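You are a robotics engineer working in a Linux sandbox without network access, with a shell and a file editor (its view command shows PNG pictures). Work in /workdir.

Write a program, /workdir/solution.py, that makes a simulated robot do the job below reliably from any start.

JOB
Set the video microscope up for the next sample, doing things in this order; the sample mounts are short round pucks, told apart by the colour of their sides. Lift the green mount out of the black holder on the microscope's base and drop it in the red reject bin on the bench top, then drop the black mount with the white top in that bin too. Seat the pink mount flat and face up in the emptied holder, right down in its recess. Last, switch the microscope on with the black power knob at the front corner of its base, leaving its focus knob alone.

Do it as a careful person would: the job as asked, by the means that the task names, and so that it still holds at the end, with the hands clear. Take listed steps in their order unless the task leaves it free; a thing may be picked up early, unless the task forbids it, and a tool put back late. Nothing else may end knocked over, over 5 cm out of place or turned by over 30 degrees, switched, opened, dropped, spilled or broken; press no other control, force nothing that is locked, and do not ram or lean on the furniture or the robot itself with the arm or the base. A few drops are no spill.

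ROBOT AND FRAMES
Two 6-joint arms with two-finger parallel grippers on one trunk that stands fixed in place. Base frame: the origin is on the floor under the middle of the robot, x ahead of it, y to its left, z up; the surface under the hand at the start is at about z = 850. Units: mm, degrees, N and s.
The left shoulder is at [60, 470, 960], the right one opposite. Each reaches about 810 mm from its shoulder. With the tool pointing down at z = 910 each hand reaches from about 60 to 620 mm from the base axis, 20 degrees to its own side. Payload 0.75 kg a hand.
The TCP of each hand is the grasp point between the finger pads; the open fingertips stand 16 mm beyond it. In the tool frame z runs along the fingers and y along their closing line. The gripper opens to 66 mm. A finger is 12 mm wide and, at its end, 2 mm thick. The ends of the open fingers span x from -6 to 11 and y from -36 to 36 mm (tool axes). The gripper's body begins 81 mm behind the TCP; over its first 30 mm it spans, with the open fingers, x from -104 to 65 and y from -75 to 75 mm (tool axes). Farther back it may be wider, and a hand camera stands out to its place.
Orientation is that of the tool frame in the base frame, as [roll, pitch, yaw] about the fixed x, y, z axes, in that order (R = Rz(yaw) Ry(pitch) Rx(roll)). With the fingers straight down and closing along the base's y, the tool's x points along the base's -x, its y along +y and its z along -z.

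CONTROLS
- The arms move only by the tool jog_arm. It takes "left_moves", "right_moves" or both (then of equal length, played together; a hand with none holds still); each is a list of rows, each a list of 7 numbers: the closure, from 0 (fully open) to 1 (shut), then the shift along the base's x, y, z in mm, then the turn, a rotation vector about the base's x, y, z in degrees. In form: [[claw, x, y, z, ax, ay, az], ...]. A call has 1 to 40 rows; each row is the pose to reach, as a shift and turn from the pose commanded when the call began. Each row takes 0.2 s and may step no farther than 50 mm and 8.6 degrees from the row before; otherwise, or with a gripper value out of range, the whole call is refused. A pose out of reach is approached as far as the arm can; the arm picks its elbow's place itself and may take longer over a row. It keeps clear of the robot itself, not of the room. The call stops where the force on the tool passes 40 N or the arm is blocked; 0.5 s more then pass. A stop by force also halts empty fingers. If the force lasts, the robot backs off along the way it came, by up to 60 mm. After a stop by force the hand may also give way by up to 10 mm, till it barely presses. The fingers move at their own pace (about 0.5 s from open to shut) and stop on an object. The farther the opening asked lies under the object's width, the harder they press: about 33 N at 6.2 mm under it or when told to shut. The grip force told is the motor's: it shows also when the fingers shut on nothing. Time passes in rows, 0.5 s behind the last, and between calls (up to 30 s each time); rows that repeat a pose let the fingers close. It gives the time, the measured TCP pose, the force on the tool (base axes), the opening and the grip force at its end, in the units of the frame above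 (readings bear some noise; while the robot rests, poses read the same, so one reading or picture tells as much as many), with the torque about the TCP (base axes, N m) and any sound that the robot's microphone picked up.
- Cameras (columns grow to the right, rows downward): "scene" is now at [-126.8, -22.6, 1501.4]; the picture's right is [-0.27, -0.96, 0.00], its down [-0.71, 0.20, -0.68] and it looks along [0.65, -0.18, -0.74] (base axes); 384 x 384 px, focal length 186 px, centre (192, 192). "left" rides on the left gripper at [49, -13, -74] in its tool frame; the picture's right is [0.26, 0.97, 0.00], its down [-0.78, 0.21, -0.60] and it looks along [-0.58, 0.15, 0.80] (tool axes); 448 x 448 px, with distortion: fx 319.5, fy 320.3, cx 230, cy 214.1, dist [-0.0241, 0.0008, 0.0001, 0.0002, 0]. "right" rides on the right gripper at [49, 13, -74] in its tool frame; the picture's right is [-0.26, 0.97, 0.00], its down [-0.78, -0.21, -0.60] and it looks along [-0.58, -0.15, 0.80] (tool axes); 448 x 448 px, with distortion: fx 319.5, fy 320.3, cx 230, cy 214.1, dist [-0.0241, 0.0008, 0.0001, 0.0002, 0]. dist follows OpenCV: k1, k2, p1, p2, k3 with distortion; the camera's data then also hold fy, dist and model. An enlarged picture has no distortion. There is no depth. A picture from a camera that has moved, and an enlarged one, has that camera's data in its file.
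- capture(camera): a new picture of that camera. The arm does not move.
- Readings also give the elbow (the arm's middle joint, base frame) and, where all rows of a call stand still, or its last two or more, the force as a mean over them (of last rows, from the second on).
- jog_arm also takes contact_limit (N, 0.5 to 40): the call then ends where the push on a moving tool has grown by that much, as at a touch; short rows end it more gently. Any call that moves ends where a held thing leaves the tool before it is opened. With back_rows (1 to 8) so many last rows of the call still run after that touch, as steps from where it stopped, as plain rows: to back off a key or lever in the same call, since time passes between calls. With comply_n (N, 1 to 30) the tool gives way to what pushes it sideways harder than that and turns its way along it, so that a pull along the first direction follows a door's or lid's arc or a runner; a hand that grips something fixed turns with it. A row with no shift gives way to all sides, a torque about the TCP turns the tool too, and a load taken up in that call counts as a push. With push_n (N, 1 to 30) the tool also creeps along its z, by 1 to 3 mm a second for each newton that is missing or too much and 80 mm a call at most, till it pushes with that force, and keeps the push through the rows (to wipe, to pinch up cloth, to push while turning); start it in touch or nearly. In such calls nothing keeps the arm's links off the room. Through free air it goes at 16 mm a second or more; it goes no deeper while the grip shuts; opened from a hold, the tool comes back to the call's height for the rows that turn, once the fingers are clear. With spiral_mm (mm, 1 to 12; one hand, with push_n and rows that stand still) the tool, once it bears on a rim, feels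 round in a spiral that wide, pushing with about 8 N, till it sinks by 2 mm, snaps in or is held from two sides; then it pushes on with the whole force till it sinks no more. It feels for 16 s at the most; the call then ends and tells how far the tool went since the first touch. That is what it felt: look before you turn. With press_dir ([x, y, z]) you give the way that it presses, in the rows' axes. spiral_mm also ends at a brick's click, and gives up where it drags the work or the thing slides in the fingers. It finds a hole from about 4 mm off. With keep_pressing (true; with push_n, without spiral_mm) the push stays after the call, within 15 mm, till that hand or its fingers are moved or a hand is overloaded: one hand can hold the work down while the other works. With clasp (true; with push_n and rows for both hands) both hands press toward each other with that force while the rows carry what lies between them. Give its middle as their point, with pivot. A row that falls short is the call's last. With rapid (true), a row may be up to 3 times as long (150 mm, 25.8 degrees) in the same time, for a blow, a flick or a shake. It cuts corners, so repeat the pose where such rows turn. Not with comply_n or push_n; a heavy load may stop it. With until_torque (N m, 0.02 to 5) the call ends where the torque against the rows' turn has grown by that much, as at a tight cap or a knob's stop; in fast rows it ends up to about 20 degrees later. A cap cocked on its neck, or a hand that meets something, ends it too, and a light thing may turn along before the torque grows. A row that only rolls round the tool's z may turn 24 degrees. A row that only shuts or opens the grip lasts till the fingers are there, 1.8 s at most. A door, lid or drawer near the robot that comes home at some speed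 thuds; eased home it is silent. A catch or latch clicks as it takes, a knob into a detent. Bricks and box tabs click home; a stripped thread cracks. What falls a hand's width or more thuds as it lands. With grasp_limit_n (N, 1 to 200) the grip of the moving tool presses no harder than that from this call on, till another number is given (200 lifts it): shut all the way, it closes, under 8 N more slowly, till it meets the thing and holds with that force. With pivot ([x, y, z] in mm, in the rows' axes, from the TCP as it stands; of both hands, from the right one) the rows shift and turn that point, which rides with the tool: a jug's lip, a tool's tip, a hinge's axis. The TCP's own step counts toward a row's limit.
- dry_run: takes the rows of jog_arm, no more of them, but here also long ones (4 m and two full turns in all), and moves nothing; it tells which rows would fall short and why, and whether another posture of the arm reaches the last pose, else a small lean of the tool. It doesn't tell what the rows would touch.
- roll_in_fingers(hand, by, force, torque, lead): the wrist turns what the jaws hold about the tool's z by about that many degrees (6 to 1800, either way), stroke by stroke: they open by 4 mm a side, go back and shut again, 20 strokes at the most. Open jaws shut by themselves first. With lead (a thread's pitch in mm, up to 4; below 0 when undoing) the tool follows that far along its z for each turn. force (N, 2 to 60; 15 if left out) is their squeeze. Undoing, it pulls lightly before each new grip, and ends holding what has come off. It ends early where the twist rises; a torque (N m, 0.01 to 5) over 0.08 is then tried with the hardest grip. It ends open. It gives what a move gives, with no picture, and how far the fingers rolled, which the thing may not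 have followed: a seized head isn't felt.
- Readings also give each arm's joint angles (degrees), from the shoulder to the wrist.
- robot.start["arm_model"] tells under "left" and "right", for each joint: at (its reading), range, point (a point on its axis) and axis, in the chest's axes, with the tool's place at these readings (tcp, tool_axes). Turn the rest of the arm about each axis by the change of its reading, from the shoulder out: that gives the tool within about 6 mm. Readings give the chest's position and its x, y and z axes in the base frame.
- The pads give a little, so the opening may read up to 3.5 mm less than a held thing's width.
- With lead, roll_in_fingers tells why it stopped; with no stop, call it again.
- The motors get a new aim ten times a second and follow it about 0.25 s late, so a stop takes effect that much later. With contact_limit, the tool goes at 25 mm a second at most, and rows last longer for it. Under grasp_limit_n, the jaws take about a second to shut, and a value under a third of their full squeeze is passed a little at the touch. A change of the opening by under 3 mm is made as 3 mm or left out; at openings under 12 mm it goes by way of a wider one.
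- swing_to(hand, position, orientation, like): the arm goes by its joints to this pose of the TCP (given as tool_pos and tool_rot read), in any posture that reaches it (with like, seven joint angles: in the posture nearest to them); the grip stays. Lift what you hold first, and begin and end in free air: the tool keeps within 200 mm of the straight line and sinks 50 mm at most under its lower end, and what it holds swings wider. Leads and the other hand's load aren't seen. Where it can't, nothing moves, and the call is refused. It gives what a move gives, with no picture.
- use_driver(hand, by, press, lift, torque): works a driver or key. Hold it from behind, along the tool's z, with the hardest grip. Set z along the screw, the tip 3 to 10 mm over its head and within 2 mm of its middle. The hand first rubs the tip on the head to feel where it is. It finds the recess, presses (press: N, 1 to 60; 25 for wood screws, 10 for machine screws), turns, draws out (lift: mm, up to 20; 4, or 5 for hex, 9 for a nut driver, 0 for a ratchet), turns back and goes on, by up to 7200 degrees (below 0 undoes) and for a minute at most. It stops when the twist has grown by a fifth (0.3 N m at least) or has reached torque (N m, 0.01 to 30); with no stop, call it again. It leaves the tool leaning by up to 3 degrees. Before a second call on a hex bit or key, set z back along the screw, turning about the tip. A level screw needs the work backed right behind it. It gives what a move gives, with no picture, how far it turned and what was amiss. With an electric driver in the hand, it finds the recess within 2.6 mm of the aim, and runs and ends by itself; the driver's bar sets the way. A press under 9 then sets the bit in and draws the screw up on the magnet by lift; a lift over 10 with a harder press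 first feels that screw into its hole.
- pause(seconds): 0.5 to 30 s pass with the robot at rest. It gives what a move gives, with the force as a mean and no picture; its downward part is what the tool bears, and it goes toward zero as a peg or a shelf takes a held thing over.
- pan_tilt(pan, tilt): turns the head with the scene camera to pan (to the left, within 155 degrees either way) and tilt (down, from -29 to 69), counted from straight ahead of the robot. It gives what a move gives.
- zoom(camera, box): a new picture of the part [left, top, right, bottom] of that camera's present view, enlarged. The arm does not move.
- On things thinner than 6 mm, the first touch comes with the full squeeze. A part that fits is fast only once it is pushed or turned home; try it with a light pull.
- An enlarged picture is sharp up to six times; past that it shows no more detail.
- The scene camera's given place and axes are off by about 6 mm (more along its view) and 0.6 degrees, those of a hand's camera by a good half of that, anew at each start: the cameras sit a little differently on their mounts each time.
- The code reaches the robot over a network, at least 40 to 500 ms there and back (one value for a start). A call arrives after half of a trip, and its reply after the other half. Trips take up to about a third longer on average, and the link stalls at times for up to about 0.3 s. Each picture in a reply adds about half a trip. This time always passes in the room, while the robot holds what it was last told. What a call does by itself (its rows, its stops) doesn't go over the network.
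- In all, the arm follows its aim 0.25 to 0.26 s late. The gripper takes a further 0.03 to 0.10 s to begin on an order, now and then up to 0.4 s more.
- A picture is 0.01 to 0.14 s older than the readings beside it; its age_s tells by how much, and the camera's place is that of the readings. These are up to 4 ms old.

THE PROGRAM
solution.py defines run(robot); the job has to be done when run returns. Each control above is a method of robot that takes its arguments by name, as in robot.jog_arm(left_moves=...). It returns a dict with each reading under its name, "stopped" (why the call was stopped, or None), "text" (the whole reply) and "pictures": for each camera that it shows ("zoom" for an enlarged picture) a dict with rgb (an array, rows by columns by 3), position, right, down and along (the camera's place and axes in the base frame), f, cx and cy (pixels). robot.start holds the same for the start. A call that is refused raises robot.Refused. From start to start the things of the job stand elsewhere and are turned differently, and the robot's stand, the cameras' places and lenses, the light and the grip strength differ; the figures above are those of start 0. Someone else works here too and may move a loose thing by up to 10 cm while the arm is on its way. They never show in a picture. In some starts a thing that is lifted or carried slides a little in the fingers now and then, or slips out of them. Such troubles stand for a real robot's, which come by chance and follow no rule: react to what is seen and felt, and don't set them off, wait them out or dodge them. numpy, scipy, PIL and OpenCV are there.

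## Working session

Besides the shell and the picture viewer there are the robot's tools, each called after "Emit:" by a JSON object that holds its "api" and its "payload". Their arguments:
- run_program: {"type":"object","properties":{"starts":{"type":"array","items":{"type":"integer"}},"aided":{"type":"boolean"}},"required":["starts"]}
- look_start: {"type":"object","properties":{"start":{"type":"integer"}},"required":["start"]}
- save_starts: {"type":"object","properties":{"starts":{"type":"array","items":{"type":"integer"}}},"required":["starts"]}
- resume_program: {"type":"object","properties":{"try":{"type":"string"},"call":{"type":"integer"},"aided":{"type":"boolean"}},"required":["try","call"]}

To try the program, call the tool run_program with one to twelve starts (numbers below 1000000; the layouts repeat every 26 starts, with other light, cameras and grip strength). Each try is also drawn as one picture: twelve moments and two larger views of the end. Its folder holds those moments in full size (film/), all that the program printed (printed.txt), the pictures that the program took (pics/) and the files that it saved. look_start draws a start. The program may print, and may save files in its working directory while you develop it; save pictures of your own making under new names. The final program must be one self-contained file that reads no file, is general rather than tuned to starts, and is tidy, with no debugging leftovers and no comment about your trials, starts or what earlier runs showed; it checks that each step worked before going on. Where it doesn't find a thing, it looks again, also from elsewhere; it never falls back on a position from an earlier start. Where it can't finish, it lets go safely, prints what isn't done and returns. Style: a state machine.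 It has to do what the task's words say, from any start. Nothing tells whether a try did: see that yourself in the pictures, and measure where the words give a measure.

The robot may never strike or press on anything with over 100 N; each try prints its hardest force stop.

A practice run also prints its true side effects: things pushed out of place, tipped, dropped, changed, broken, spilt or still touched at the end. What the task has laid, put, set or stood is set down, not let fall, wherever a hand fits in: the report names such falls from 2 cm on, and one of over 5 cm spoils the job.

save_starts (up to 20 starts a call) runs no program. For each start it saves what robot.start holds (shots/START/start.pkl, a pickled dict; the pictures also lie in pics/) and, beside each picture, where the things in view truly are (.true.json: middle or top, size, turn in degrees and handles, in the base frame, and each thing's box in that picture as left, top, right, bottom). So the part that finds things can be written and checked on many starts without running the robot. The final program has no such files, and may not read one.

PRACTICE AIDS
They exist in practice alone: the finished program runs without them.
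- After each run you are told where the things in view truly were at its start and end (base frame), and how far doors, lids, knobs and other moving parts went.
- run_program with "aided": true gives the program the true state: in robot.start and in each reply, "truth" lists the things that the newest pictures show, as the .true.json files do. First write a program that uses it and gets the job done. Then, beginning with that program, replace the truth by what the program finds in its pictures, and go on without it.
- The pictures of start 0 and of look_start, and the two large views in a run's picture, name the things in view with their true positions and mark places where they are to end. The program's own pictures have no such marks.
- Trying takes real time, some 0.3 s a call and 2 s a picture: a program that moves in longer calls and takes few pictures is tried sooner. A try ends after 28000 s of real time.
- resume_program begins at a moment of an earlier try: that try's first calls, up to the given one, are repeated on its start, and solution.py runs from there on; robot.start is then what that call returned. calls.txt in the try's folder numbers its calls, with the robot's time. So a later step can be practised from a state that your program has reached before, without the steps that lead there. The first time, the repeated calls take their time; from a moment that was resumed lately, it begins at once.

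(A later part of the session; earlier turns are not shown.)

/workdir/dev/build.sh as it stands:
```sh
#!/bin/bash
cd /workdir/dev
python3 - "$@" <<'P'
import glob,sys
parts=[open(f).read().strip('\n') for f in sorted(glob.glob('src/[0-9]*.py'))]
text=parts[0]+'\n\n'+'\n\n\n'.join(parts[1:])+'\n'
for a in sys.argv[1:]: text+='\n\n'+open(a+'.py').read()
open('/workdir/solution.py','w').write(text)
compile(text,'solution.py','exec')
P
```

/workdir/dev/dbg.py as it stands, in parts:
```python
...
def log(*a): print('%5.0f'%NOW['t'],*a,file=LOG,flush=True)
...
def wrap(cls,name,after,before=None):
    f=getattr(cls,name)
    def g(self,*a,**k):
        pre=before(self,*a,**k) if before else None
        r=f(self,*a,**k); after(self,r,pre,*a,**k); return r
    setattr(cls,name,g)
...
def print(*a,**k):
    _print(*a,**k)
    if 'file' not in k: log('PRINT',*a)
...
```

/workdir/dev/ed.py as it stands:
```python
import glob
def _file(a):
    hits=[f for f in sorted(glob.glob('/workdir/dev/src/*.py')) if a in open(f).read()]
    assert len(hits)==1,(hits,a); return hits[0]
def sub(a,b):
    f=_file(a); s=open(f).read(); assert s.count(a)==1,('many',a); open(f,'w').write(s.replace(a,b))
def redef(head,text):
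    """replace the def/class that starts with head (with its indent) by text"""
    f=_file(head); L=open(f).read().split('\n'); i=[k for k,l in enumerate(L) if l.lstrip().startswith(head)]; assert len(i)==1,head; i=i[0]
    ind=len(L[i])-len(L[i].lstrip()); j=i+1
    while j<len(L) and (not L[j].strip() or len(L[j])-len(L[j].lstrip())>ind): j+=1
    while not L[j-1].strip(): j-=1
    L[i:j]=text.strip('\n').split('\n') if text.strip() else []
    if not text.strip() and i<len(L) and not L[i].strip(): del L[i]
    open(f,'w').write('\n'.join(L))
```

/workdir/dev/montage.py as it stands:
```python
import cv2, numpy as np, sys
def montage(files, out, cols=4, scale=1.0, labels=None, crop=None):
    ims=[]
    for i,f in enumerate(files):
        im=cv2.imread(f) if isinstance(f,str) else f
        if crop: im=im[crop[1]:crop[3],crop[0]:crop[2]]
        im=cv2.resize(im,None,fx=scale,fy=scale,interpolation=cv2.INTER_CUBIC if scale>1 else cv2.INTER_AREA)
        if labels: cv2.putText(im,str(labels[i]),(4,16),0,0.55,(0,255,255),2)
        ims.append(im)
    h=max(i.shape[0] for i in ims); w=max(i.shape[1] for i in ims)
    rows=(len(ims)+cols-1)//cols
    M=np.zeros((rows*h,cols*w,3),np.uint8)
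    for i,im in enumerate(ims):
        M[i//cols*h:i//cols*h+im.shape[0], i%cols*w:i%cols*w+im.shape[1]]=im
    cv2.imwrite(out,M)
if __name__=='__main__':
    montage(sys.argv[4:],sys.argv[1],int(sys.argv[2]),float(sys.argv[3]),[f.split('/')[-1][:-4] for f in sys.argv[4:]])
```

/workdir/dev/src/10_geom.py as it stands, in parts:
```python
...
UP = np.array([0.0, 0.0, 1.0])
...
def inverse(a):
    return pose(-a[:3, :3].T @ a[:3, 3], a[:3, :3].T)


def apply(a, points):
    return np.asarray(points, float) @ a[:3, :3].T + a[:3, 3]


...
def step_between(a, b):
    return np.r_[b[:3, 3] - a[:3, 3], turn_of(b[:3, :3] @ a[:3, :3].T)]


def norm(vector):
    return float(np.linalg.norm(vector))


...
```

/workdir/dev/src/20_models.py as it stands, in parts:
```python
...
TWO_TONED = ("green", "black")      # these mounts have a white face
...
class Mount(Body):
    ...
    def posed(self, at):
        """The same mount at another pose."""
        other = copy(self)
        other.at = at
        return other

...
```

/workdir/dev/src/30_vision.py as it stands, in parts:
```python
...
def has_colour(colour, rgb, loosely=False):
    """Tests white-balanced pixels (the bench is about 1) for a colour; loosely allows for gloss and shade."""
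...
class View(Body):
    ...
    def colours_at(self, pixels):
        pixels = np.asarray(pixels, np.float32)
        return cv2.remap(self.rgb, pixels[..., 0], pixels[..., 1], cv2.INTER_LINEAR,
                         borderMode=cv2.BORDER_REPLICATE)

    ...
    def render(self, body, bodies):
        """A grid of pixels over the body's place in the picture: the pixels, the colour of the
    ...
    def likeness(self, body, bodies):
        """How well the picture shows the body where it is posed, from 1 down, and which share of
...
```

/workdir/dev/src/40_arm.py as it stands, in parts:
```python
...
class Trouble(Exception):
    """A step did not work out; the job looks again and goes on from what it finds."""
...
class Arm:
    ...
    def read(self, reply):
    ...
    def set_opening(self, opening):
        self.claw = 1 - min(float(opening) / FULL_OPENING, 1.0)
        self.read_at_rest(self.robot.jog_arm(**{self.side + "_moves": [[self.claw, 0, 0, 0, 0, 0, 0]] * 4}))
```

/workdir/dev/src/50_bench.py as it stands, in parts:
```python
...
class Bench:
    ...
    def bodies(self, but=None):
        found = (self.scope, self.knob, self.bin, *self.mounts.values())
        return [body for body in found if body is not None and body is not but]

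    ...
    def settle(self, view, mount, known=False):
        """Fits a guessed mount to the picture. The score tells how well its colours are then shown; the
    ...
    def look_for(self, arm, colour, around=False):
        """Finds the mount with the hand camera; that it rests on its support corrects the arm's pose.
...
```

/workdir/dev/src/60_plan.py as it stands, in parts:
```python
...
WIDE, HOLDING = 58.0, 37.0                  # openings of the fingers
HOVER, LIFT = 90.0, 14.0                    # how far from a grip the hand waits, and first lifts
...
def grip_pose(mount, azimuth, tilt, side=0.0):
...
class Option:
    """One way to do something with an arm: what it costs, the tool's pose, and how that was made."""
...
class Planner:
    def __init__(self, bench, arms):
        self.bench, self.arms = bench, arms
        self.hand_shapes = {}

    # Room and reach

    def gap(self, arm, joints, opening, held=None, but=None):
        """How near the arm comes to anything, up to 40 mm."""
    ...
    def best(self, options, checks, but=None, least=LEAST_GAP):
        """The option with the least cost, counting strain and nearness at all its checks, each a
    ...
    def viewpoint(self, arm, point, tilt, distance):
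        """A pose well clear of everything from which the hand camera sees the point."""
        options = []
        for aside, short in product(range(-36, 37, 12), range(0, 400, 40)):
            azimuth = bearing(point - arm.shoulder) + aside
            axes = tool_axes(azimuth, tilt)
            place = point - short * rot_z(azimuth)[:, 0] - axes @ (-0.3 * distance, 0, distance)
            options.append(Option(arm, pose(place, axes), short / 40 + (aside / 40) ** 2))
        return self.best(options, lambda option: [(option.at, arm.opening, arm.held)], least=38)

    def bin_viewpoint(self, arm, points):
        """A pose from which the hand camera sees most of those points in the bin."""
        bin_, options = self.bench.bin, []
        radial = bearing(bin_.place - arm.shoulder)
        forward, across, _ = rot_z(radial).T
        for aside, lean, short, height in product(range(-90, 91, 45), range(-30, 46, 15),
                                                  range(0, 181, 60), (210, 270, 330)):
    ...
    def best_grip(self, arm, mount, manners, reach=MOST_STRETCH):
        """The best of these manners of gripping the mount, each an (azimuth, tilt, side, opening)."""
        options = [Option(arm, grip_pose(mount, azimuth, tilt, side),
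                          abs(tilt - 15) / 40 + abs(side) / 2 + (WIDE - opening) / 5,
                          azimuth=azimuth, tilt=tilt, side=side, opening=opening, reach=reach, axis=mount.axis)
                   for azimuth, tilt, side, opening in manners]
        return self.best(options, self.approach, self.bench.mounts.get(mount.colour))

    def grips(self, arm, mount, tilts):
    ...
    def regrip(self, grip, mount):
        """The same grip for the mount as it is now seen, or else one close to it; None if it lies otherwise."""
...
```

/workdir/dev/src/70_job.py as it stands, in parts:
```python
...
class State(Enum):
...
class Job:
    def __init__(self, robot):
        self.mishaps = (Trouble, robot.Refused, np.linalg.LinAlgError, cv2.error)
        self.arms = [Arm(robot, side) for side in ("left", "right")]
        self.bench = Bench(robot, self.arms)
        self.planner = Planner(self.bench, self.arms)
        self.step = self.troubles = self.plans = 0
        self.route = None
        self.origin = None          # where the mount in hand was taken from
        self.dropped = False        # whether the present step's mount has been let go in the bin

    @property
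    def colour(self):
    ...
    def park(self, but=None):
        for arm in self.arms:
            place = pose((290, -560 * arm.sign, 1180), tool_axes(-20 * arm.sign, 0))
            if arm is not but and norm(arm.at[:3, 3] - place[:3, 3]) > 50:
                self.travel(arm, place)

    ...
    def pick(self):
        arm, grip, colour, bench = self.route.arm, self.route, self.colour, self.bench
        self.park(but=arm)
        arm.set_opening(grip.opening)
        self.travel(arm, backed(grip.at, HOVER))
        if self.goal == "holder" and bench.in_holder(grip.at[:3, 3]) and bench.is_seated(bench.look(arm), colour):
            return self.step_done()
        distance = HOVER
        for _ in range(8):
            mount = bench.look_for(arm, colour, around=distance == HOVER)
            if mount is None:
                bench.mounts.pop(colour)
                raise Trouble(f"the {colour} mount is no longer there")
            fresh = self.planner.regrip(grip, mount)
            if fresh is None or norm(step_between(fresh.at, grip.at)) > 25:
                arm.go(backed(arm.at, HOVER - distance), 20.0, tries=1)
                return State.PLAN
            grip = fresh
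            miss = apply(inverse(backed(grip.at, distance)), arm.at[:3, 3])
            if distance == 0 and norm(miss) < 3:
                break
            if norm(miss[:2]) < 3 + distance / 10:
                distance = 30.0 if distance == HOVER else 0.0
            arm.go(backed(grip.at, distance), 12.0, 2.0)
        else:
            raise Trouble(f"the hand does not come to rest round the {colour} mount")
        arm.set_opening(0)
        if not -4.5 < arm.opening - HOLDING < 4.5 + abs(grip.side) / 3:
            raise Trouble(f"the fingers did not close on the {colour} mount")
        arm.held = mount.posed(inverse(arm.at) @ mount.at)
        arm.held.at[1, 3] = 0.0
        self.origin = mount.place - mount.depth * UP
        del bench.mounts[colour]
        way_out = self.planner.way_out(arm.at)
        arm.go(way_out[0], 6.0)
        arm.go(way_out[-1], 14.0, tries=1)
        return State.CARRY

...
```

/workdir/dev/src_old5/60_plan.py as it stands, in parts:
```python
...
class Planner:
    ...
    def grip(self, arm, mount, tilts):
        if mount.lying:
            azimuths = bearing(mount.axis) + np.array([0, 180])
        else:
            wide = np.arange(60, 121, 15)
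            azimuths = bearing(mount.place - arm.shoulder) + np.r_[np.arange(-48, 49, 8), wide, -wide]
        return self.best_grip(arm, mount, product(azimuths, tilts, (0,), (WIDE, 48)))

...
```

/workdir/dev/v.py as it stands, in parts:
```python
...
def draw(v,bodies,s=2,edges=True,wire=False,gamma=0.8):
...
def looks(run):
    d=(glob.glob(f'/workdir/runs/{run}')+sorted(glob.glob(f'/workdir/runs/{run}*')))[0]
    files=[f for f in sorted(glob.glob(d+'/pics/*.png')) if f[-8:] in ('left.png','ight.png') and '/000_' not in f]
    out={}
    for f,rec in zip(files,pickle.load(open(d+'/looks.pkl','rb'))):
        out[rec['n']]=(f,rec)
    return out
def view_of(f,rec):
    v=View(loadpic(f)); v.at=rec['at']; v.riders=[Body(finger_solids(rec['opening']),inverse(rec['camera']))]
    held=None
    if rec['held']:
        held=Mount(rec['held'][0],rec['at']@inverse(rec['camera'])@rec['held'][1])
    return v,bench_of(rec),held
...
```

View /workdir/runs/028_start2012/film.png

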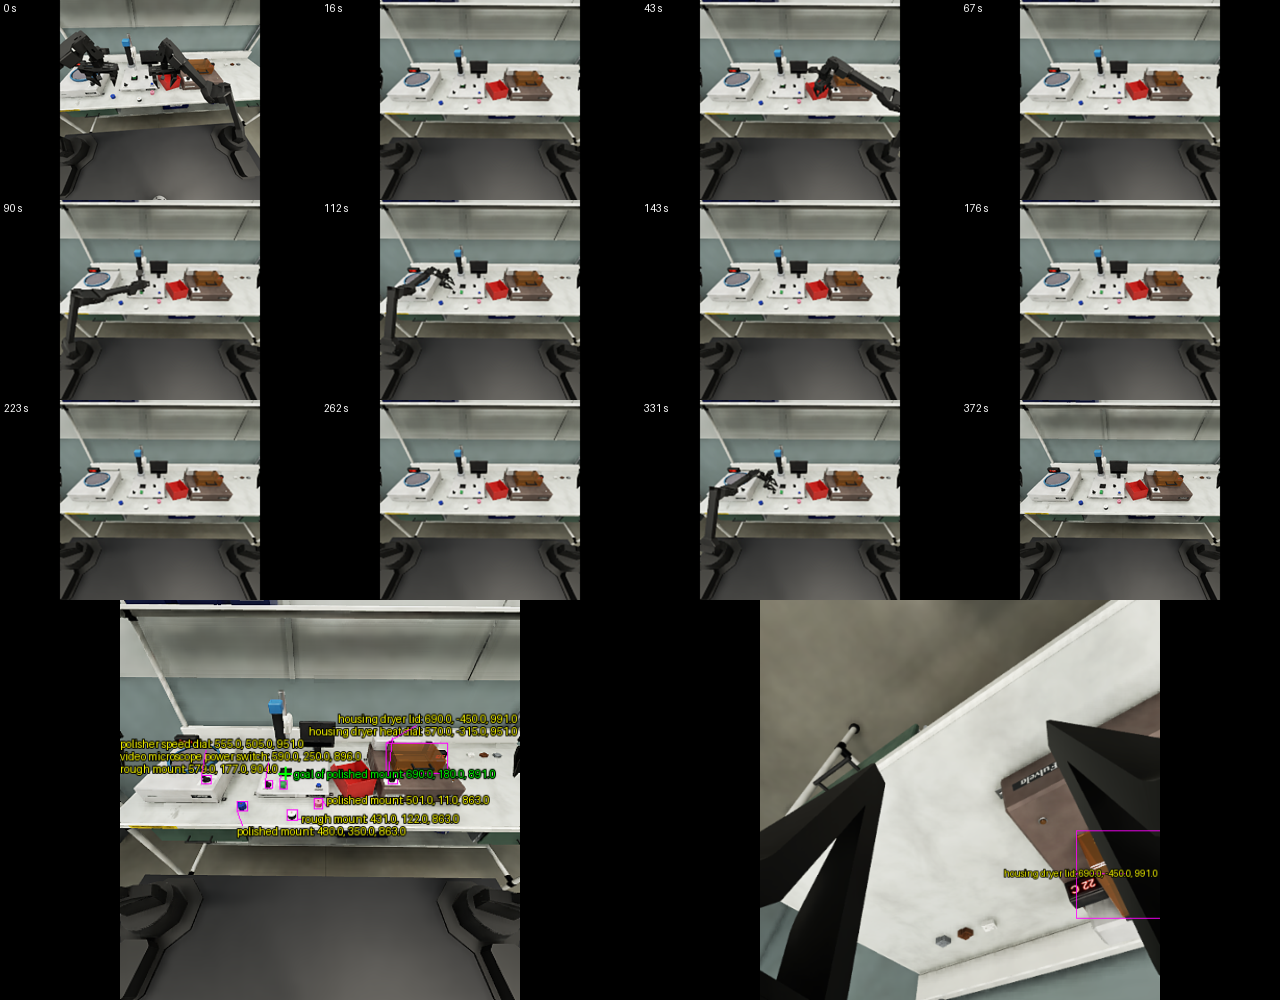

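```bash
cd /workdir/dev; grep -n "None" ../runs/028_start{2013,2018,2002}/log.txt | cut -c1-150; python3 - <<'P'
exec(open('v.py').read())
L=looks('028_start2012'); ims=[]
for n in (64,68,71,96):
    v,B,h=view_of(*L[n]); ims.append(draw(v,B.bodies(),0.85))
    last=B.mounts['green']; f=B.settle(v,last.posed(last.at),known=True); print(n,f[:2],f.clear,f.mount.place,v.likeness(f.mount,B.bodies(last)))
    pixels, front, own, covered=v.render(f.mount,B.bodies(last)); col=v.colours_at(pixels[None])[0]
    for c in set(front[own]): 
        p=own&(front==c); print('   ',c,p.sum(),np.round(np.percentile(col[p],[10,50,90],axis=0),2).tolist(),has_colour(c,col[p],True).mean())
montage(ims,'m.png',4,labels=[64,68,71,96])
P
```

```text
../runs/028_start2013/log.txt:86:  164    mount#83 green None
../runs/028_start2013/log.txt:293:  504    knob#257 None
../runs/028_start2018/log.txt:189:  257    mount#155 pink None
64 (np.float64(0.799024092178771), np.float64(0.8435754189944135)) False [565.9 169.6 903.8] (np.float64(0.8435754189944135), np.float64(1.0))
    white 681 [[0.56, 0.58, 0.55], [0.73, 0.75, 0.72], [0.8, 0.82, 0.8]] 0.9192364170337739
    green 179 [[0.28, 0.63, 0.36], [0.36, 0.78, 0.47], [0.78, 0.88, 0.78]] 0.8435754189944135
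68 (np.float64(0.6397803151999305), np.float64(0.702557200538358)) False [566.2 170.9 903.8] (np.float64(0.702557200538358), np.float64(1.0))
    white 743 [[0.44, 0.45, 0.42], [0.55, 0.56, 0.53], [0.64, 0.65, 0.62]] 0.702557200538358
    green 102 [[0.36, 0.69, 0.44], [0.43, 0.79, 0.51], [0.76, 0.87, 0.75]] 0.8333333333333334
71 (np.float64(0.20213799504950494), np.float64(0.2264851485148515)) False [566.3 178.4 903.6] (np.float64(0.2264851485148515), np.float64(0.9812646370023419))
    white 808 [[0.31, 0.3, 0.29], [0.46, 0.47, 0.44], [0.61, 0.6, 0.58]] 0.2264851485148515
    green 30 [[0.53, 0.3, 0.29], [0.66, 0.79, 0.56], [0.82, 0.87, 0.75]] 0.4666666666666667
96 (np.float64(0.200437349661054), np.float64(0.22304832713754646)) False [566.2 176.2 903.2] (np.float64(0.22304832713754646), np.float64(0.9789227166276346))
    white 807 [[0.34, 0.33, 0.31], [0.45, 0.46, 0.44], [0.57, 0.58, 0.55]] 0.22304832713754646
    green 29 [[0.53, 0.53, 0.39], [0.67, 0.8, 0.56], [0.83, 0.89, 0.74]] 0.4482758620689655
```

View /workdir/dev/m.png

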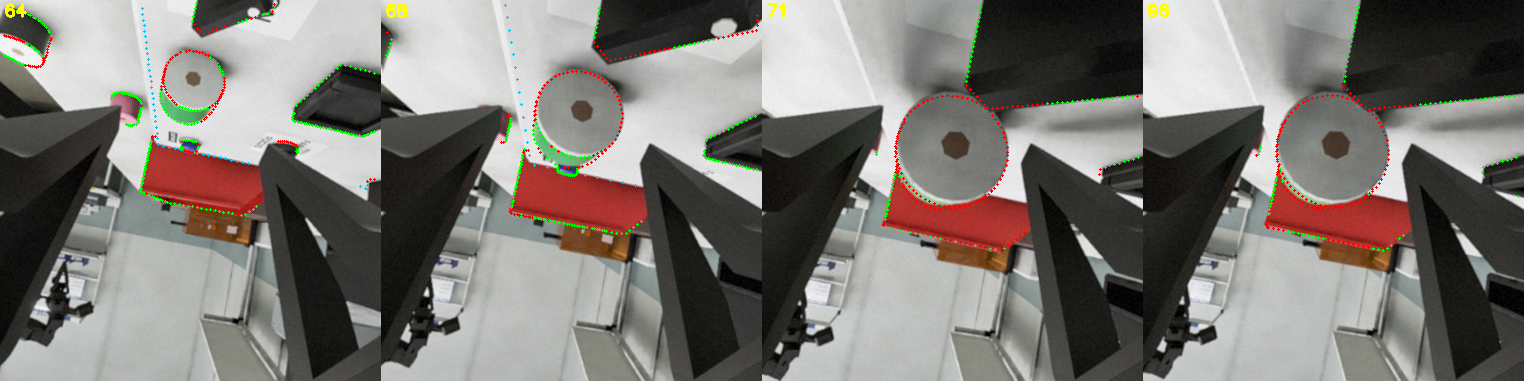

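```bash
cd /workdir/dev; grep -v snap ../runs/028_start2013/log.txt | grep -B22 -A14 "PRINT PICK" | cut -c1-200; echo ------; grep -v snap ../runs/028_start2002/log.txt | grep -B16 -A22 "PRINT SEAT" | cut -c1-200; echo ------; grep -v snap ../runs/028_start2018/log.txt | grep -B14 -A12 "no longer" | cut -c1-200
```

```text
  116 == SET_DOWN call 60 step 0 real 255
  122   mv l 289mm -> [474.6  11.9 912.5] az2 t59 err [-3.1  1.8  1.2] dq [0.17, -0.63, 0.7, 0.51, 0.22, 0.54] F [-10, 20, 2] w35.9
  124   look#64 l anch True corr [-0.8  0.4 -0.7 -0.2 -0.1  0.1] held 0.81 [6.2 0.5 7.6] tilt 0.8 at [-264.1 -217.7   52.5]
  127   mv l 28mm -> [487.   10.6 887.3] az1 t59 err [-0.9  0.9  1. ] dq [0.03, -0.26, 0.06, 0.62, 0.21, -0.28] F [-9, 13, 4] w35.9
  128   look#67 l anch True corr [ 0.1 -0.2 -0.3 -0.   0.  -0.1] held 0.88 [5.5 0.1 8.3] tilt 0.4 at [-249.9 -219.7   27.9]
  132   mv l 15mm -> [487.4  10.8 872.4] az1 t60 err [0.5 0.7 1.9] dq [-0.03, -0.13, -0.02, -0.07, 0.24, -0.31] F [2, -2, 5] w35.9
  133   look#70 l anch True corr [ 0.1 -0.6 -1.   0.  -0.4 -0. ] held 0.87 [ 5.5 -0.2  8.2] tilt 0.6 at [-249.4 -220.2   12.5]
  136   open l 58.0 -> 58.1
  139   mv l 88mm -> [406.7  10.8 906.4] az1 t59 err [-1.6  1.2 -6.4] dq [0.07, 0.32, 0.56, -0.02, -0.3, 0.64] F [9, -17, -7] w58.1
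  140   look#74 l anch True corr [-0.1  0.1 -0.7  0.3  0.1  0.2] 
  140    mount#74 green green [491.3  10.2 862.2] z1.000
  140 == PLAN call 74 step 0 real 324
  140 == PICK call 74 step 0 real 325
  140    route right bin c12.7 az48 t30 58.0 [491.8   9.5 873. ]
  148   mv l 627mm -> [ 291.8  559.5 1187.8] az21 t1 err [ 1.8 -0.5  7.8] dq [0.32, 0.2, -1.79, -0.07, 0.51, 0.86] F [-9, -6, -15] w58.1
  150   open r 58.0 -> 58.1
  155   mv r 610mm -> [462.6 -25.2 949.9] az48 t30 err [ 0.9 -1.3 -1. ] dq [-0.27, -0.19, 0.62, 0.47, -0.71, -0.38] F [-11, -14, -1] w58.1
  157   look#79 r anch True corr [ 0.8  0.3  0.6 -0.1 -0.1 -0. ] 
  157    mount#80 green green [492.9  10.  861.8] z1.000
  162   mv r 59mm -> [481.9  -2.5 899.4] az48 t30 err [-0.7 -1.1  0.8] dq [0.09, -0.36, 0.53, -0.5, -0.22, -0.29] F [-12, -16, 1] w58.1
  164   look#83 r anch True corr [-0.1  0.6  0.2  0.1 -0.  -0.1] 
  164    mount#83 green None
  164 PRINT PICK: the green mount is no longer there
  164 == RECOVER call 83 step 0 real 377
  168   open l 58.1 -> 58.1
  171   open r 58.1 -> 58.1
  171 == LOOK call 87 step 0 real 390
  173   mv r 18mm -> [483.2   0.1 917.9] az48 t30 err [ 1.   0.6 -6.8] dq [-0.0, 1.11, -0.97, -0.13, 0.65, 0.04] F [0, 0, -8] w58.1
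  179   mv r 651mm -> [ 290.7 -562.  1184. ] az-20 t0 err [ 0.7 -2.   4. ] dq [-0.28, 0.32, -1.11, -0.14, 0.42, -0.51] F [-8, 5, -13] w58.1
  179    bin#90 [680.6 -93.7 850. ] 85
  179    bin#93 [680.9 -93.8 850. ] 85
  179    scan scope [741.7 229.7 850. ] ['black [523.3 179.3 863. ] z1.000', 'pink [478.2 -66.8 863. ] z1.000', 'blue [531.9 399.  863. ] z1.000', 'green [529.4 -52.6 863. ] z1.000']
  179 == PLAN call 93 step 0 real 418
  179 == PICK call 93 step 0 real 418
  179    route right bin c10.7 az42 t30 58.0 [528.8 -53.2 873.9]
  186   open r 58.0 -> 58.1
  192   mv r 572mm -> [495.8 -83.4 947.9] az42 t29 err [ 0.6 -0.3 -4. ] dq [-0.1, 0.53, -0.27, 0.18, 0.28, -0.01] F [-13, -12, -1] w58.1
------
  197    mount#106 pink pink [ 352.  -184.4  862.6] z1.000
  201   mv r 60mm -> [ 334.4 -166.5  886.9] az-46 t60 err [ 0.4 -0.3 -2.2] dq [-0.08, 0.13, 0.18, 0.01, -0.4, -0.07] F [2, 14, -5] w57.9
  202   mv r 5mm -> [ 334.8 -165.2  891.5] az-46 t60 err [0.8 1.  2.4] dq [-0.07, 0.06, -0.59, -0.01, 0.52, -0.21] F [0, -2, -7] w57.9
  204   mv r 4mm -> [ 334.2 -166.2  888.1] az-46 t60 err [ 0.2 -0.  -1. ] dq [-0.02, 0.06, 0.08, -0.02, -0.2, -0.17] F [5, 14, -7] w57.9
  205   look#111 r anch False corr [-0.  -0.1 -0.3  0.   0.   0.1] 
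  205    mount#111 pink pink [ 355.2 -188.   862.2] z1.000
  208   mv r 31mm -> [ 352.1 -186.3  873. ] az-46 t60 err [-0.5 -1.  -0.8] dq [0.04, -0.02, 0.33, -0.08, -0.1, 0.0] F [0, 3, 4] w57.9
  209   look#114 r anch False corr [ 0.  -0.3 -0.5 -0.   0.   0. ] 
  209    mount#114 pink pink [ 355.6 -188.7  861.9] z1.000
  211   open r 0 -> 36.0
  213   mv r 17mm -> [ 352.8 -186.   889.1] az-46 t60 err [0.3 1.  2.9] dq [0.04, -0.2, -0.29, -0.06, 0.32, -0.21] F [2, 5, -7] w36.1
  214   mv r 3mm -> [ 353.2 -187.2  886.5] az-46 t60 err [ 0.7 -0.2  0.4] dq [-0.14, 0.06, -0.24, 0.11, 0.16, -0.44] F [0, 3, 4] w36.0
  216   mv r 25mm -> [ 346.7 -180.7  909.7] az-45 t60 err [ 0.3  0.1 -1.5] dq [0.08, 0.26, 0.15, -0.37, -0.08, -0.35] F [2, 0, -8] w36.0
  216 == CARRY call 118 step 2 real 508
  218   look#120 r anch True corr [0.5 1.5 0.2 0.2 0.3 0.2] held 0.95 [ 7.4 -0.   8.7] tilt 0.7 at [-234.1 -164.6   49.1]
  218 == SEAT call 120 step 2 real 513
  218 PRINT SEAT: no clear way for the right arm
  218 == RECOVER call 120 step 2 real 513
  221   open l 66.0 -> 66.0
  225   mv r 52mm -> [ 316.3 -148.3  939.6] az-45 t60 err [-0.6 -0.9 -1.8] dq [-0.04, -0.02, 0.26, 0.32, -0.21, 0.46] F [-2, -14, 1] w36.0
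  225 == CARRY call 124 step 2 real 532
  226   look#126 r anch True corr [ 0.1 -0.1  0.6  0.   0.1 -0. ] held 0.92 [7.5 0.1 8.5] tilt 0.6 at [-265.1 -133.7   79.5]
  226 == SEAT call 126 step 2 real 539
  231   mv r 171mm -> [ 314.7 -147.  1111.4] az-45 t60 err [-1.7  1.4  1.1] dq [0.31, 0.02, -0.23, -0.11, 0.14, -0.23] F [0, 0, -8] w36.0
  242   mv r 257mm -> [ 567.3  -99.3 1106.2] az77 t60 err [ 1.5 -1.3 -4.1] dq [-0.22, 0.46, -0.18, -0.01, 0.39, 0.06] F [-22, -8, -7] w35.8
  245   mv r 133mm -> [562.5 -96.7 973.4] az77 t60 err [-3.4  1.3 -0.2] dq [0.28, -0.42, 0.68, 0.02, -0.22, -0.25] F [3, 1, 5] w35.8
  246   look#132 r anch True corr [-1.7 -1.5 -2.  -0.1 -0.1 -0.2] held 0.97 [6.5 0.1 9.9] tilt 0.3 at [-22.4 -74.7 110.9]
  249   mv r 53mm -> [577.4 -54.8 945.5] az77 t60 err [ 0.9 -1.6 -0.4] dq [-0.13, -0.05, 0.12, -0.11, -0.09, -0.04] F [-17, -12, 2] w35.8
  251   look#135 r anch True corr [ 0.5  0.   0.3  0.1 -0.   0.2] held 0.94 [7.7 0.2 8.5] tilt 0.1 at [ -6.  -32.8  84.9]
  253   mv r 38mm -> [584.3 -20.9 928.7] az77 t60 err [ 0.3  1.1 -0.2] dq [0.04, 0.34, -0.63, -0.23, 0.28, 0.17] F [-19, -13, 2] w35.8
  255   look#138 r anch True corr [ 0.6  0.4 -0.2  0.1 -0.1 -0.1] held 0.93 [6.6 0.  9.8] tilt 0.2 at [ 1.5  3.1 68. ]
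  257   mv r 8mm -> [582.4 -22.  921.2] az77 t60 err [-1.1  1.6 -3.3] dq [0.15, 0.43, -0.31, -0.18, 0.16, 0.44] F [23, 13, -4] w35.8
  258   look#141 r anch True corr [ 0.1 -0.1 -0.   0.   0.   0. ] held 0.91 [ 6.5 -0.  10. ] tilt 0.5 at [-1.1  1.6 60.6]
  260   mv r 3mm -> [583.4 -24.2 922.6] az77 t60 err [-0.  -0.4 -2. ] dq [-0.05, 0.2, -0.1, -0.13, 0.18, 0.04] F [24, 14, -4] w35.8
  261   look#144 r anch True corr [ 0.1 -0.2  0.4  0.1  0.   0.1] held 0.92 [ 6.5 -0.   9.9] tilt 0.2 at [ 0.  -0.6 62.5]
  264   mv r 8mm -> [583.7 -24.8 914.8] az76 t60 err [ 0.3 -1.1  1.7] dq [-0.1, -0.35, 0.49, 0.49, -0.21, -0.36] F [5, 1, 5] w35.8
  265   look#147 r anch True corr [-0.4  0.4  0.2  0.   0.  -0.2] held 0.85 [6.7 0.1 9.7] tilt 0.3 at [-0.2 -0.9 54.3]
  267   open r 58.0 -> 57.7
  269   mv r 35mm -> [575.5 -53.2 933.3] az76 t60 err [-0.6  0.7  1.5] dq [0.12, -0.2, 0.05, -0.24, -0.14, 0.1] F [21, 13, -6] w57.7
------
  244   mv r 435mm -> [ 290.  -560.5 1179.9] az-20 t0 err [ 0.  -0.5 -0.1] dq [-0.05, -0.25, 0.25, -0.06, -0.43, -0.15] F [-10, 5, -14] w47.6
  244    bin#144 [ 479.9 -330.7  850. ] -0
  244    bin#147 [ 480.  -330.6  850. ] -0
  244    scan scope [589.4  27.9 850. ] ['blue [380.9 197.4 863. ] z1.000', 'pink [ 342.  -215.3  863. ] z1.000']
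  244 == PLAN call 147 step 2 real 597
  244 == PICK call 147 step 2 real 597
  244    route right holder c14.3 az-48 t60 58.0 [ 339.3 -212.4  874.7]
  246   open r 58.0 -> 58.5
  252   mv r 484mm -> [ 286.2 -154.7  917.5] az-48 t60 err [-0.8 -0.1 -2.2] dq [-0.03, 0.4, -0.24, 0.37, 0.21, 0.11] F [-3, -17, 2] w58.5
  253   look#151 r anch False corr [-0.   0.3  0.2 -0.1 -0.  -0. ] 
  253    mount#152 pink pink [ 342.4 -219.2  863.1] z1.000
  256   mv r 60mm -> [ 320.8 -194.6  889.7] az-48 t59 err [-0.2  0.4 -0.2] dq [-0.09, -0.18, -0.03, 0.35, -0.32, -0.21] F [4, 16, -6] w58.5
  257   look#155 r anch False corr [-0.  -0.2  0.2 -0.1 -0.  -0. ] 
  257    mount#155 pink None
  257 PRINT PICK: the pink mount is no longer there
  257 == RECOVER call 155 step 2 real 629
  260   open l 65.9 -> 65.9
  262   open r 58.5 -> 58.5
  262 == LOOK call 159 step 2 real 642
  268   mv r 470mm -> [ 288.9 -561.1 1183. ] az-20 t1 err [-1.1 -1.1  3. ] dq [-0.52, -0.4, -0.26, 0.26, -0.16, -0.43] F [-10, 5, -14] w58.5
  268    bin#161 [ 479.3 -330.2  850. ] -0
  268    bin#164 [ 480.  -330.6  850. ] -0
  268    scan scope [589.4  27.9 850. ] ['blue [380.9 197.4 863. ] z1.000', 'pink [ 353.9 -132.1  863. ] z1.000']
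  268 == PLAN call 164 step 2 real 661
  268 == PICK call 164 step 2 real 661
  268    route left holder c11.7 az-24 t60 58.0 [ 350.3 -130.5  874.7]
  271   open l 58.0 -> 58.1
```

```bash
cd /workdir/dev; python3 - <<'P'
from ed import *
sub('''        self.hand_shapes = {}
''','''        self.hand_shapes = {}
        self.tried = []             # the grip poses of the present step so far
''')
sub('''        options = [Option(arm, grip_pose(mount, azimuth, tilt, side),
                          abs(tilt - 15) / 40 + abs(side) / 2 + (WIDE - opening) / 5,
                          azimuth=azimuth, tilt=tilt, side=side, opening=opening, reach=reach, axis=mount.axis)
                   for azimuth, tilt, side, opening in manners]
        return self.best(options, self.approach, self.bench.mounts.get(mount.colour))
''','''        options = []
        for azimuth, tilt, side, opening in manners:
            at = grip_pose(mount, azimuth, tilt, side)
            cost = abs(tilt - 15) / 40 + abs(side) / 2 + (WIDE - opening) / 5 + self.drawbacks(arm, mount, at)
            options.append(Option(arm, at, cost, azimuth=azimuth, tilt=tilt, side=side, opening=opening,
                                  reach=reach, axis=mount.axis))
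        return self.best(options, self.approach, self.bench.mounts.get(mount.colour))

    def drawbacks(self, arm, mount, at):
        """What it costs that a grip was tried before, or that its camera sees only the mount's white face."""
        sight = apply(at, arm.camera[:3, 3]) - mount.place
        end_on = mount.colour in TWO_TONED and mount.axis @ sight > 0.88 * norm(sight)
        return 6 * end_on + 4 * sum(norm(step_between(at, tried)) < 14 for tried in self.tried)
''')
sub('''        self.dropped = False
        return State.LOOK if''','''        self.dropped = False
        self.planner.tried.clear()
        return State.LOOK if''')
sub('''        self.park(but=arm)
        arm.set_opening(grip.opening)
''','''        self.planner.tried.append(grip.at)
        self.park(but=arm)
        arm.set_opening(grip.opening)
''')
sub('''            mount = bench.look_for(arm, colour, around=distance == HOVER)
            if mount is None:
                bench.mounts.pop(colour)
                raise Trouble(f"the {colour} mount is no longer there")
            fresh = self.planner.regrip(grip, mount)
''','''            if not bench.look_for(arm, colour, around=distance == HOVER):
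                if distance == 0:       # the hand may shade it; the fingers will tell
                    break
                del bench.mounts[colour]
                raise Trouble(f"the {colour} mount is no longer there")
            fresh = self.planner.regrip(grip, bench.mounts[colour])
''')
sub('''        arm.held = mount.posed(inverse(arm.at) @ mount.at)
        arm.held.at[1, 3] = 0.0
        self.origin = mount.place - mount.depth * UP
        del bench.mounts[colour]
''','''        mount = bench.mounts.pop(colour)
        arm.held = mount.posed(inverse(arm.at) @ mount.at)
        arm.held.at[1, 3] = 0.0
        self.origin = mount.place - mount.depth * UP
''')
P
ls *.py | tr '\n' ' '; ls -t *.py | head -30; for f in slip.py force.py drop.py; do [ -f $f ] && { echo "## $f"; cat $f; }; done
```

```text
dbg.py ed.py expbase.py explib.py fric.py grid.py ik.py inj.py inj2.py kin.py montage.py plot.py sumry.py t1.py t10.py t11.py t12.py t13.py t14.py t15.py t16.py t17.py t18.py t19.py t2.py t20.py t21.py t22.py t23.py t24.py t25.py t26.py t27.py t28.py t29.py t3.py t30.py t31.py t32.py t33.py t34.py t35.py t36.py t37.py t38.py t39.py t4.py t40.py t41.py t42.py t43.py t44.py t45.py t46.py t47.py t48.py t49.py t5.py t50.py t6.py t60.py t61.py t62.py t7.py t8.py t9.py unused.py v.py t62.py
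t61.py
t60.py
t50.py
t49.py
t48.py
t47.py
t46.py
t45.py
dbg.py
inj2.py
t44.py
t43.py
t42.py
t41.py
t40.py
t39.py
t38.py
t37.py
t36.py
t35.py
sumry.py
inj.py
unused.py
t34.py
t26.py
v.py
t33.py
t32.py
t31.py
```

```bash
cd /workdir/dev; cat inj.py; echo; echo '####'; cat inj2.py; echo '####'; cat sumry.py; nproc
```

```text
# ---- fault injection (development only) ----
import os
_follow=Arm.follow
INJ={}
PLAN={0:('pink',0.0,0),1:('pink',0.1,90),2:('pink',0.3,160),4:('green',0.25,0),5:('black',0.3,90),6:('green',0.0,0),9:('pink',0.8,0),12:('pink',0.0,160),16:('green',0.5,90),18:('pink',1.0,60)}
def follow(self,path,speed,**k):
    if 'plan' not in INJ:
        sums={int(n):s for n,s in SUMS.items()}; me=np.r_[self.robot.start['left_tool_pos'],self.robot.start['right_tool_pos']]
        n=min(sums,key=lambda n:norm(np.array(sums[n])-me)); INJ['plan']=PLAN.get(n); log('INJECT plan',n,INJ['plan'])
    plan=INJ['plan']
    if plan and self.held and self.held.colour==plan[0] and speed==22.0:
        INJ['plan']=None; cut=path[:int(len(path)*plan[1])]
        if cut: _follow(self,cut,speed)
        q=self.joints.copy()
        if plan[2]:
            r=q.copy(); r[5]+=plan[2]*(-1 if q[5]>0 else 1); _follow(self,list(np.linspace(q,r,20)),30.)
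        log('INJECT drop at',self.at[:3,3]); self.set_opening(50); self.set_opening(0)
        if plan[2]: _follow(self,list(np.linspace(self.joints,q,20)),30.)
        return 'the held thing left the tool'
    return _follow(self,path,speed,**k)
Arm.follow=follow
_run=run
def run(robot):
    _run(robot)
SUMS={0: [300.4, 470.0, 1165.1, 290.0, -204.7, 1167.1], 1: [300.1, 469.9, 1158.5, 291.0, -202.6, 1137.2], 2: [272.2, 227.1, 1137.2, 300.5, -470.3, 1158.5], 3: [339.1, 306.7, 1137.7, 300.5, -469.9, 1158.7], 4: [396.5, 470.1, 1133.5, 284.7, -210.9, 1137.6], 5: [295.9, 194.9, 1161.6, 285.0, -54.3, 1135.0], 6: [276.9, 221.1, 1137.7, 283.0, -65.7, 1135.3], 7: [276.2, 90.7, 1136.5, 256.8, -134.1, 1158.6], 8: [244.7, 665.3, 1129.3, 276.9, -85.9, 1136.0], 9: [278.1, 83.4, 1136.2, 297.2, -192.7, 1136.6], 10: [275.2, 223.9, 1137.1, 300.8, -470.2, 1158.1], 11: [282.9, 213.9, 1137.1, 300.7, -470.1, 1158.3], 12: [289.5, 203.8, 1136.9, 277.7, -85.1, 1135.8], 13: [273.1, 98.6, 1136.0, 256.5, -135.1, 1136.9], 14: [238.1, 671.0, 1129.3, 268.3, -109.7, 1157.4], 15: [276.8, 87.4, 1135.7, 284.8, -210.8, 1137.3], 16: [272.0, 100.6, 1136.5, 300.1, -188.4, 1157.6], 17: [344.4, 332.0, 1137.6, 300.6, -470.1, 1158.6], 18: [397.3, 469.5, 1133.8, 278.8, -219.0, 1137.2], 19: [227.5, 679.8, 1130.2, 300.8, -470.2, 1158.5], 20: [291.2, 203.0, 1136.8, 300.5, -470.3, 1158.0], 21: [295.0, 196.8, 1163.6, 272.5, -98.9, 1135.9], 22: [264.2, 119.9, 1136.0, 297.4, -192.3, 1137.3], 23: [358.9, 360.7, 1137.6, 300.3, -470.0, 1158.5], 24: [278.2, 626.8, 1130.1, 290.3, -203.5, 1137.0], 25: [277.7, 219.6, 1137.6, 300.8, -469.7, 1158.0]}

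####
# ---- makes the program turn the pink mount face down first (development only) ----
FLIP={'on':True}
_spec=Bench.notice_specimen
def notice_specimen(view,mount,others):
    r=_spec(view,mount,others)
    if FLIP['on'] and r is not None: mount.at=mount.at@pose(axes=rot_y(180))
    return r
Bench.notice_specimen=staticmethod(notice_specimen)
_sd=Job.set_down
def set_down(self):
    up=self.colour=='pink' and self.route.goal=='bench' and self.route.face is not None and self.route.face[2]>.5
    r=_sd(self)
    if up and FLIP['on']:
        FLIP['on']=False; log('INJECT now truly face down'); self.bench.mounts.pop('pink',None); self.plans=0
        return State.LOOK
    return r
Job.set_down=set_down
####
import glob,re,sys,pickle
for d in sorted(glob.glob(f'/workdir/runs/{sys.argv[1]}_*'),key=lambda d:int(d.split('start')[1])):
    txt=open(d+'/log.txt').read(); out=[]
    for l in txt.split('\n'):
        if m:=re.search(r'route (\w)\w+ (\w+) c([\d.]+)',l): out.append(m[1]+m[2][:2]+m[3][:-2])
        elif m:=re.search(r'(inbin|seated)#(\d+) (\w)',l): out.append(m[1][0]+m[3]+('' if m[3]=='T' else m[2]))
        elif 'PRINT' in l and 'job is done' not in l: out.append('['+l[12:70]+']')
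        elif 'STOP' in l or 'Traceback' in l: out.append('{'+l[:70]+'}')
    # mounts truly seen in the bin
    L=pickle.load(open(d+'/looks.pkl','rb')); most=0
    for r in L:
        T=r['truth'] or []; b=[t for t in T if t['name']=='reject bin']
        if b: most=max(most,sum(t['name']=='rough mount' and abs(t['centre'][0]-b[0]['centre'][0])<105 and abs(t['centre'][1]-b[0]['centre'][1])<105 and 864<t['centre'][2]<900 for t in T))
    print(d.split('start')[1],' '.join(out),'inbin',most)
2
```

```bash
cd /workdir/dev; cat > inj3.py <<'P'

# ---- random fault injection (development only) ----
_follow=Arm.follow
INJ={}
def follow(self,path,speed,**k):
    if 'rng' not in INJ:
        rng=INJ['rng']=np.random.default_rng(int(np.asarray(self.robot.start['pictures']['scene']['rgb'],np.int64).sum()))
        INJ['plan']=[('green',14.0,rng.uniform(.55,1),rng.uniform(35,90)*rng.choice([-1,1]))]
        INJ['plan']+=[[('black',22.0,rng.uniform(0,.4),rng.uniform(50,100)*rng.choice([-1,1])),('pink',22.0,rng.uniform(.7,1),rng.uniform(0,100)*rng.choice([-1,1])),('pink',14.0,1.,rng.uniform(40,100)*rng.choice([-1,1]))][rng.integers(3)]]
        log('INJECT plan',INJ['plan'])
    plan=INJ['plan'] and INJ['plan'][0]
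    if plan and self.held and self.held.colour==plan[0] and speed==plan[1]:
        INJ['plan'].pop(0); cut=path[:int(len(path)*plan[2])]
        if cut: _follow(self,cut,speed)
        q=self.joints.copy(); r=q.copy()
        for roll in (plan[3],-plan[3],plan[3]*.7,-plan[3]*.7,plan[3]*.4,-plan[3]*.4,0):
            r[5]=q[5]+roll
            if abs(r[5])<160 and all(JOB[0].planner.gap(self,x,50,None)>6 for x in np.linspace(q,r,8)[1:]): break
        if roll: _follow(self,list(np.linspace(q,r,20)),30.)
        log('INJECT drop at',self.at[:3,3],'roll',roll); self.set_opening(50); self.set_opening(0)
        if roll: _follow(self,list(np.linspace(self.joints,q,20)),30.)
        return 'the held thing left the tool'
    return _follow(self,path,speed,**k)
Arm.follow=follow
JOB=[]
wrap(Job,'__init__',lambda s,r,p,robot:JOB.append(s))
P
./build.sh dbg inj3
```

```text
(no output)
```

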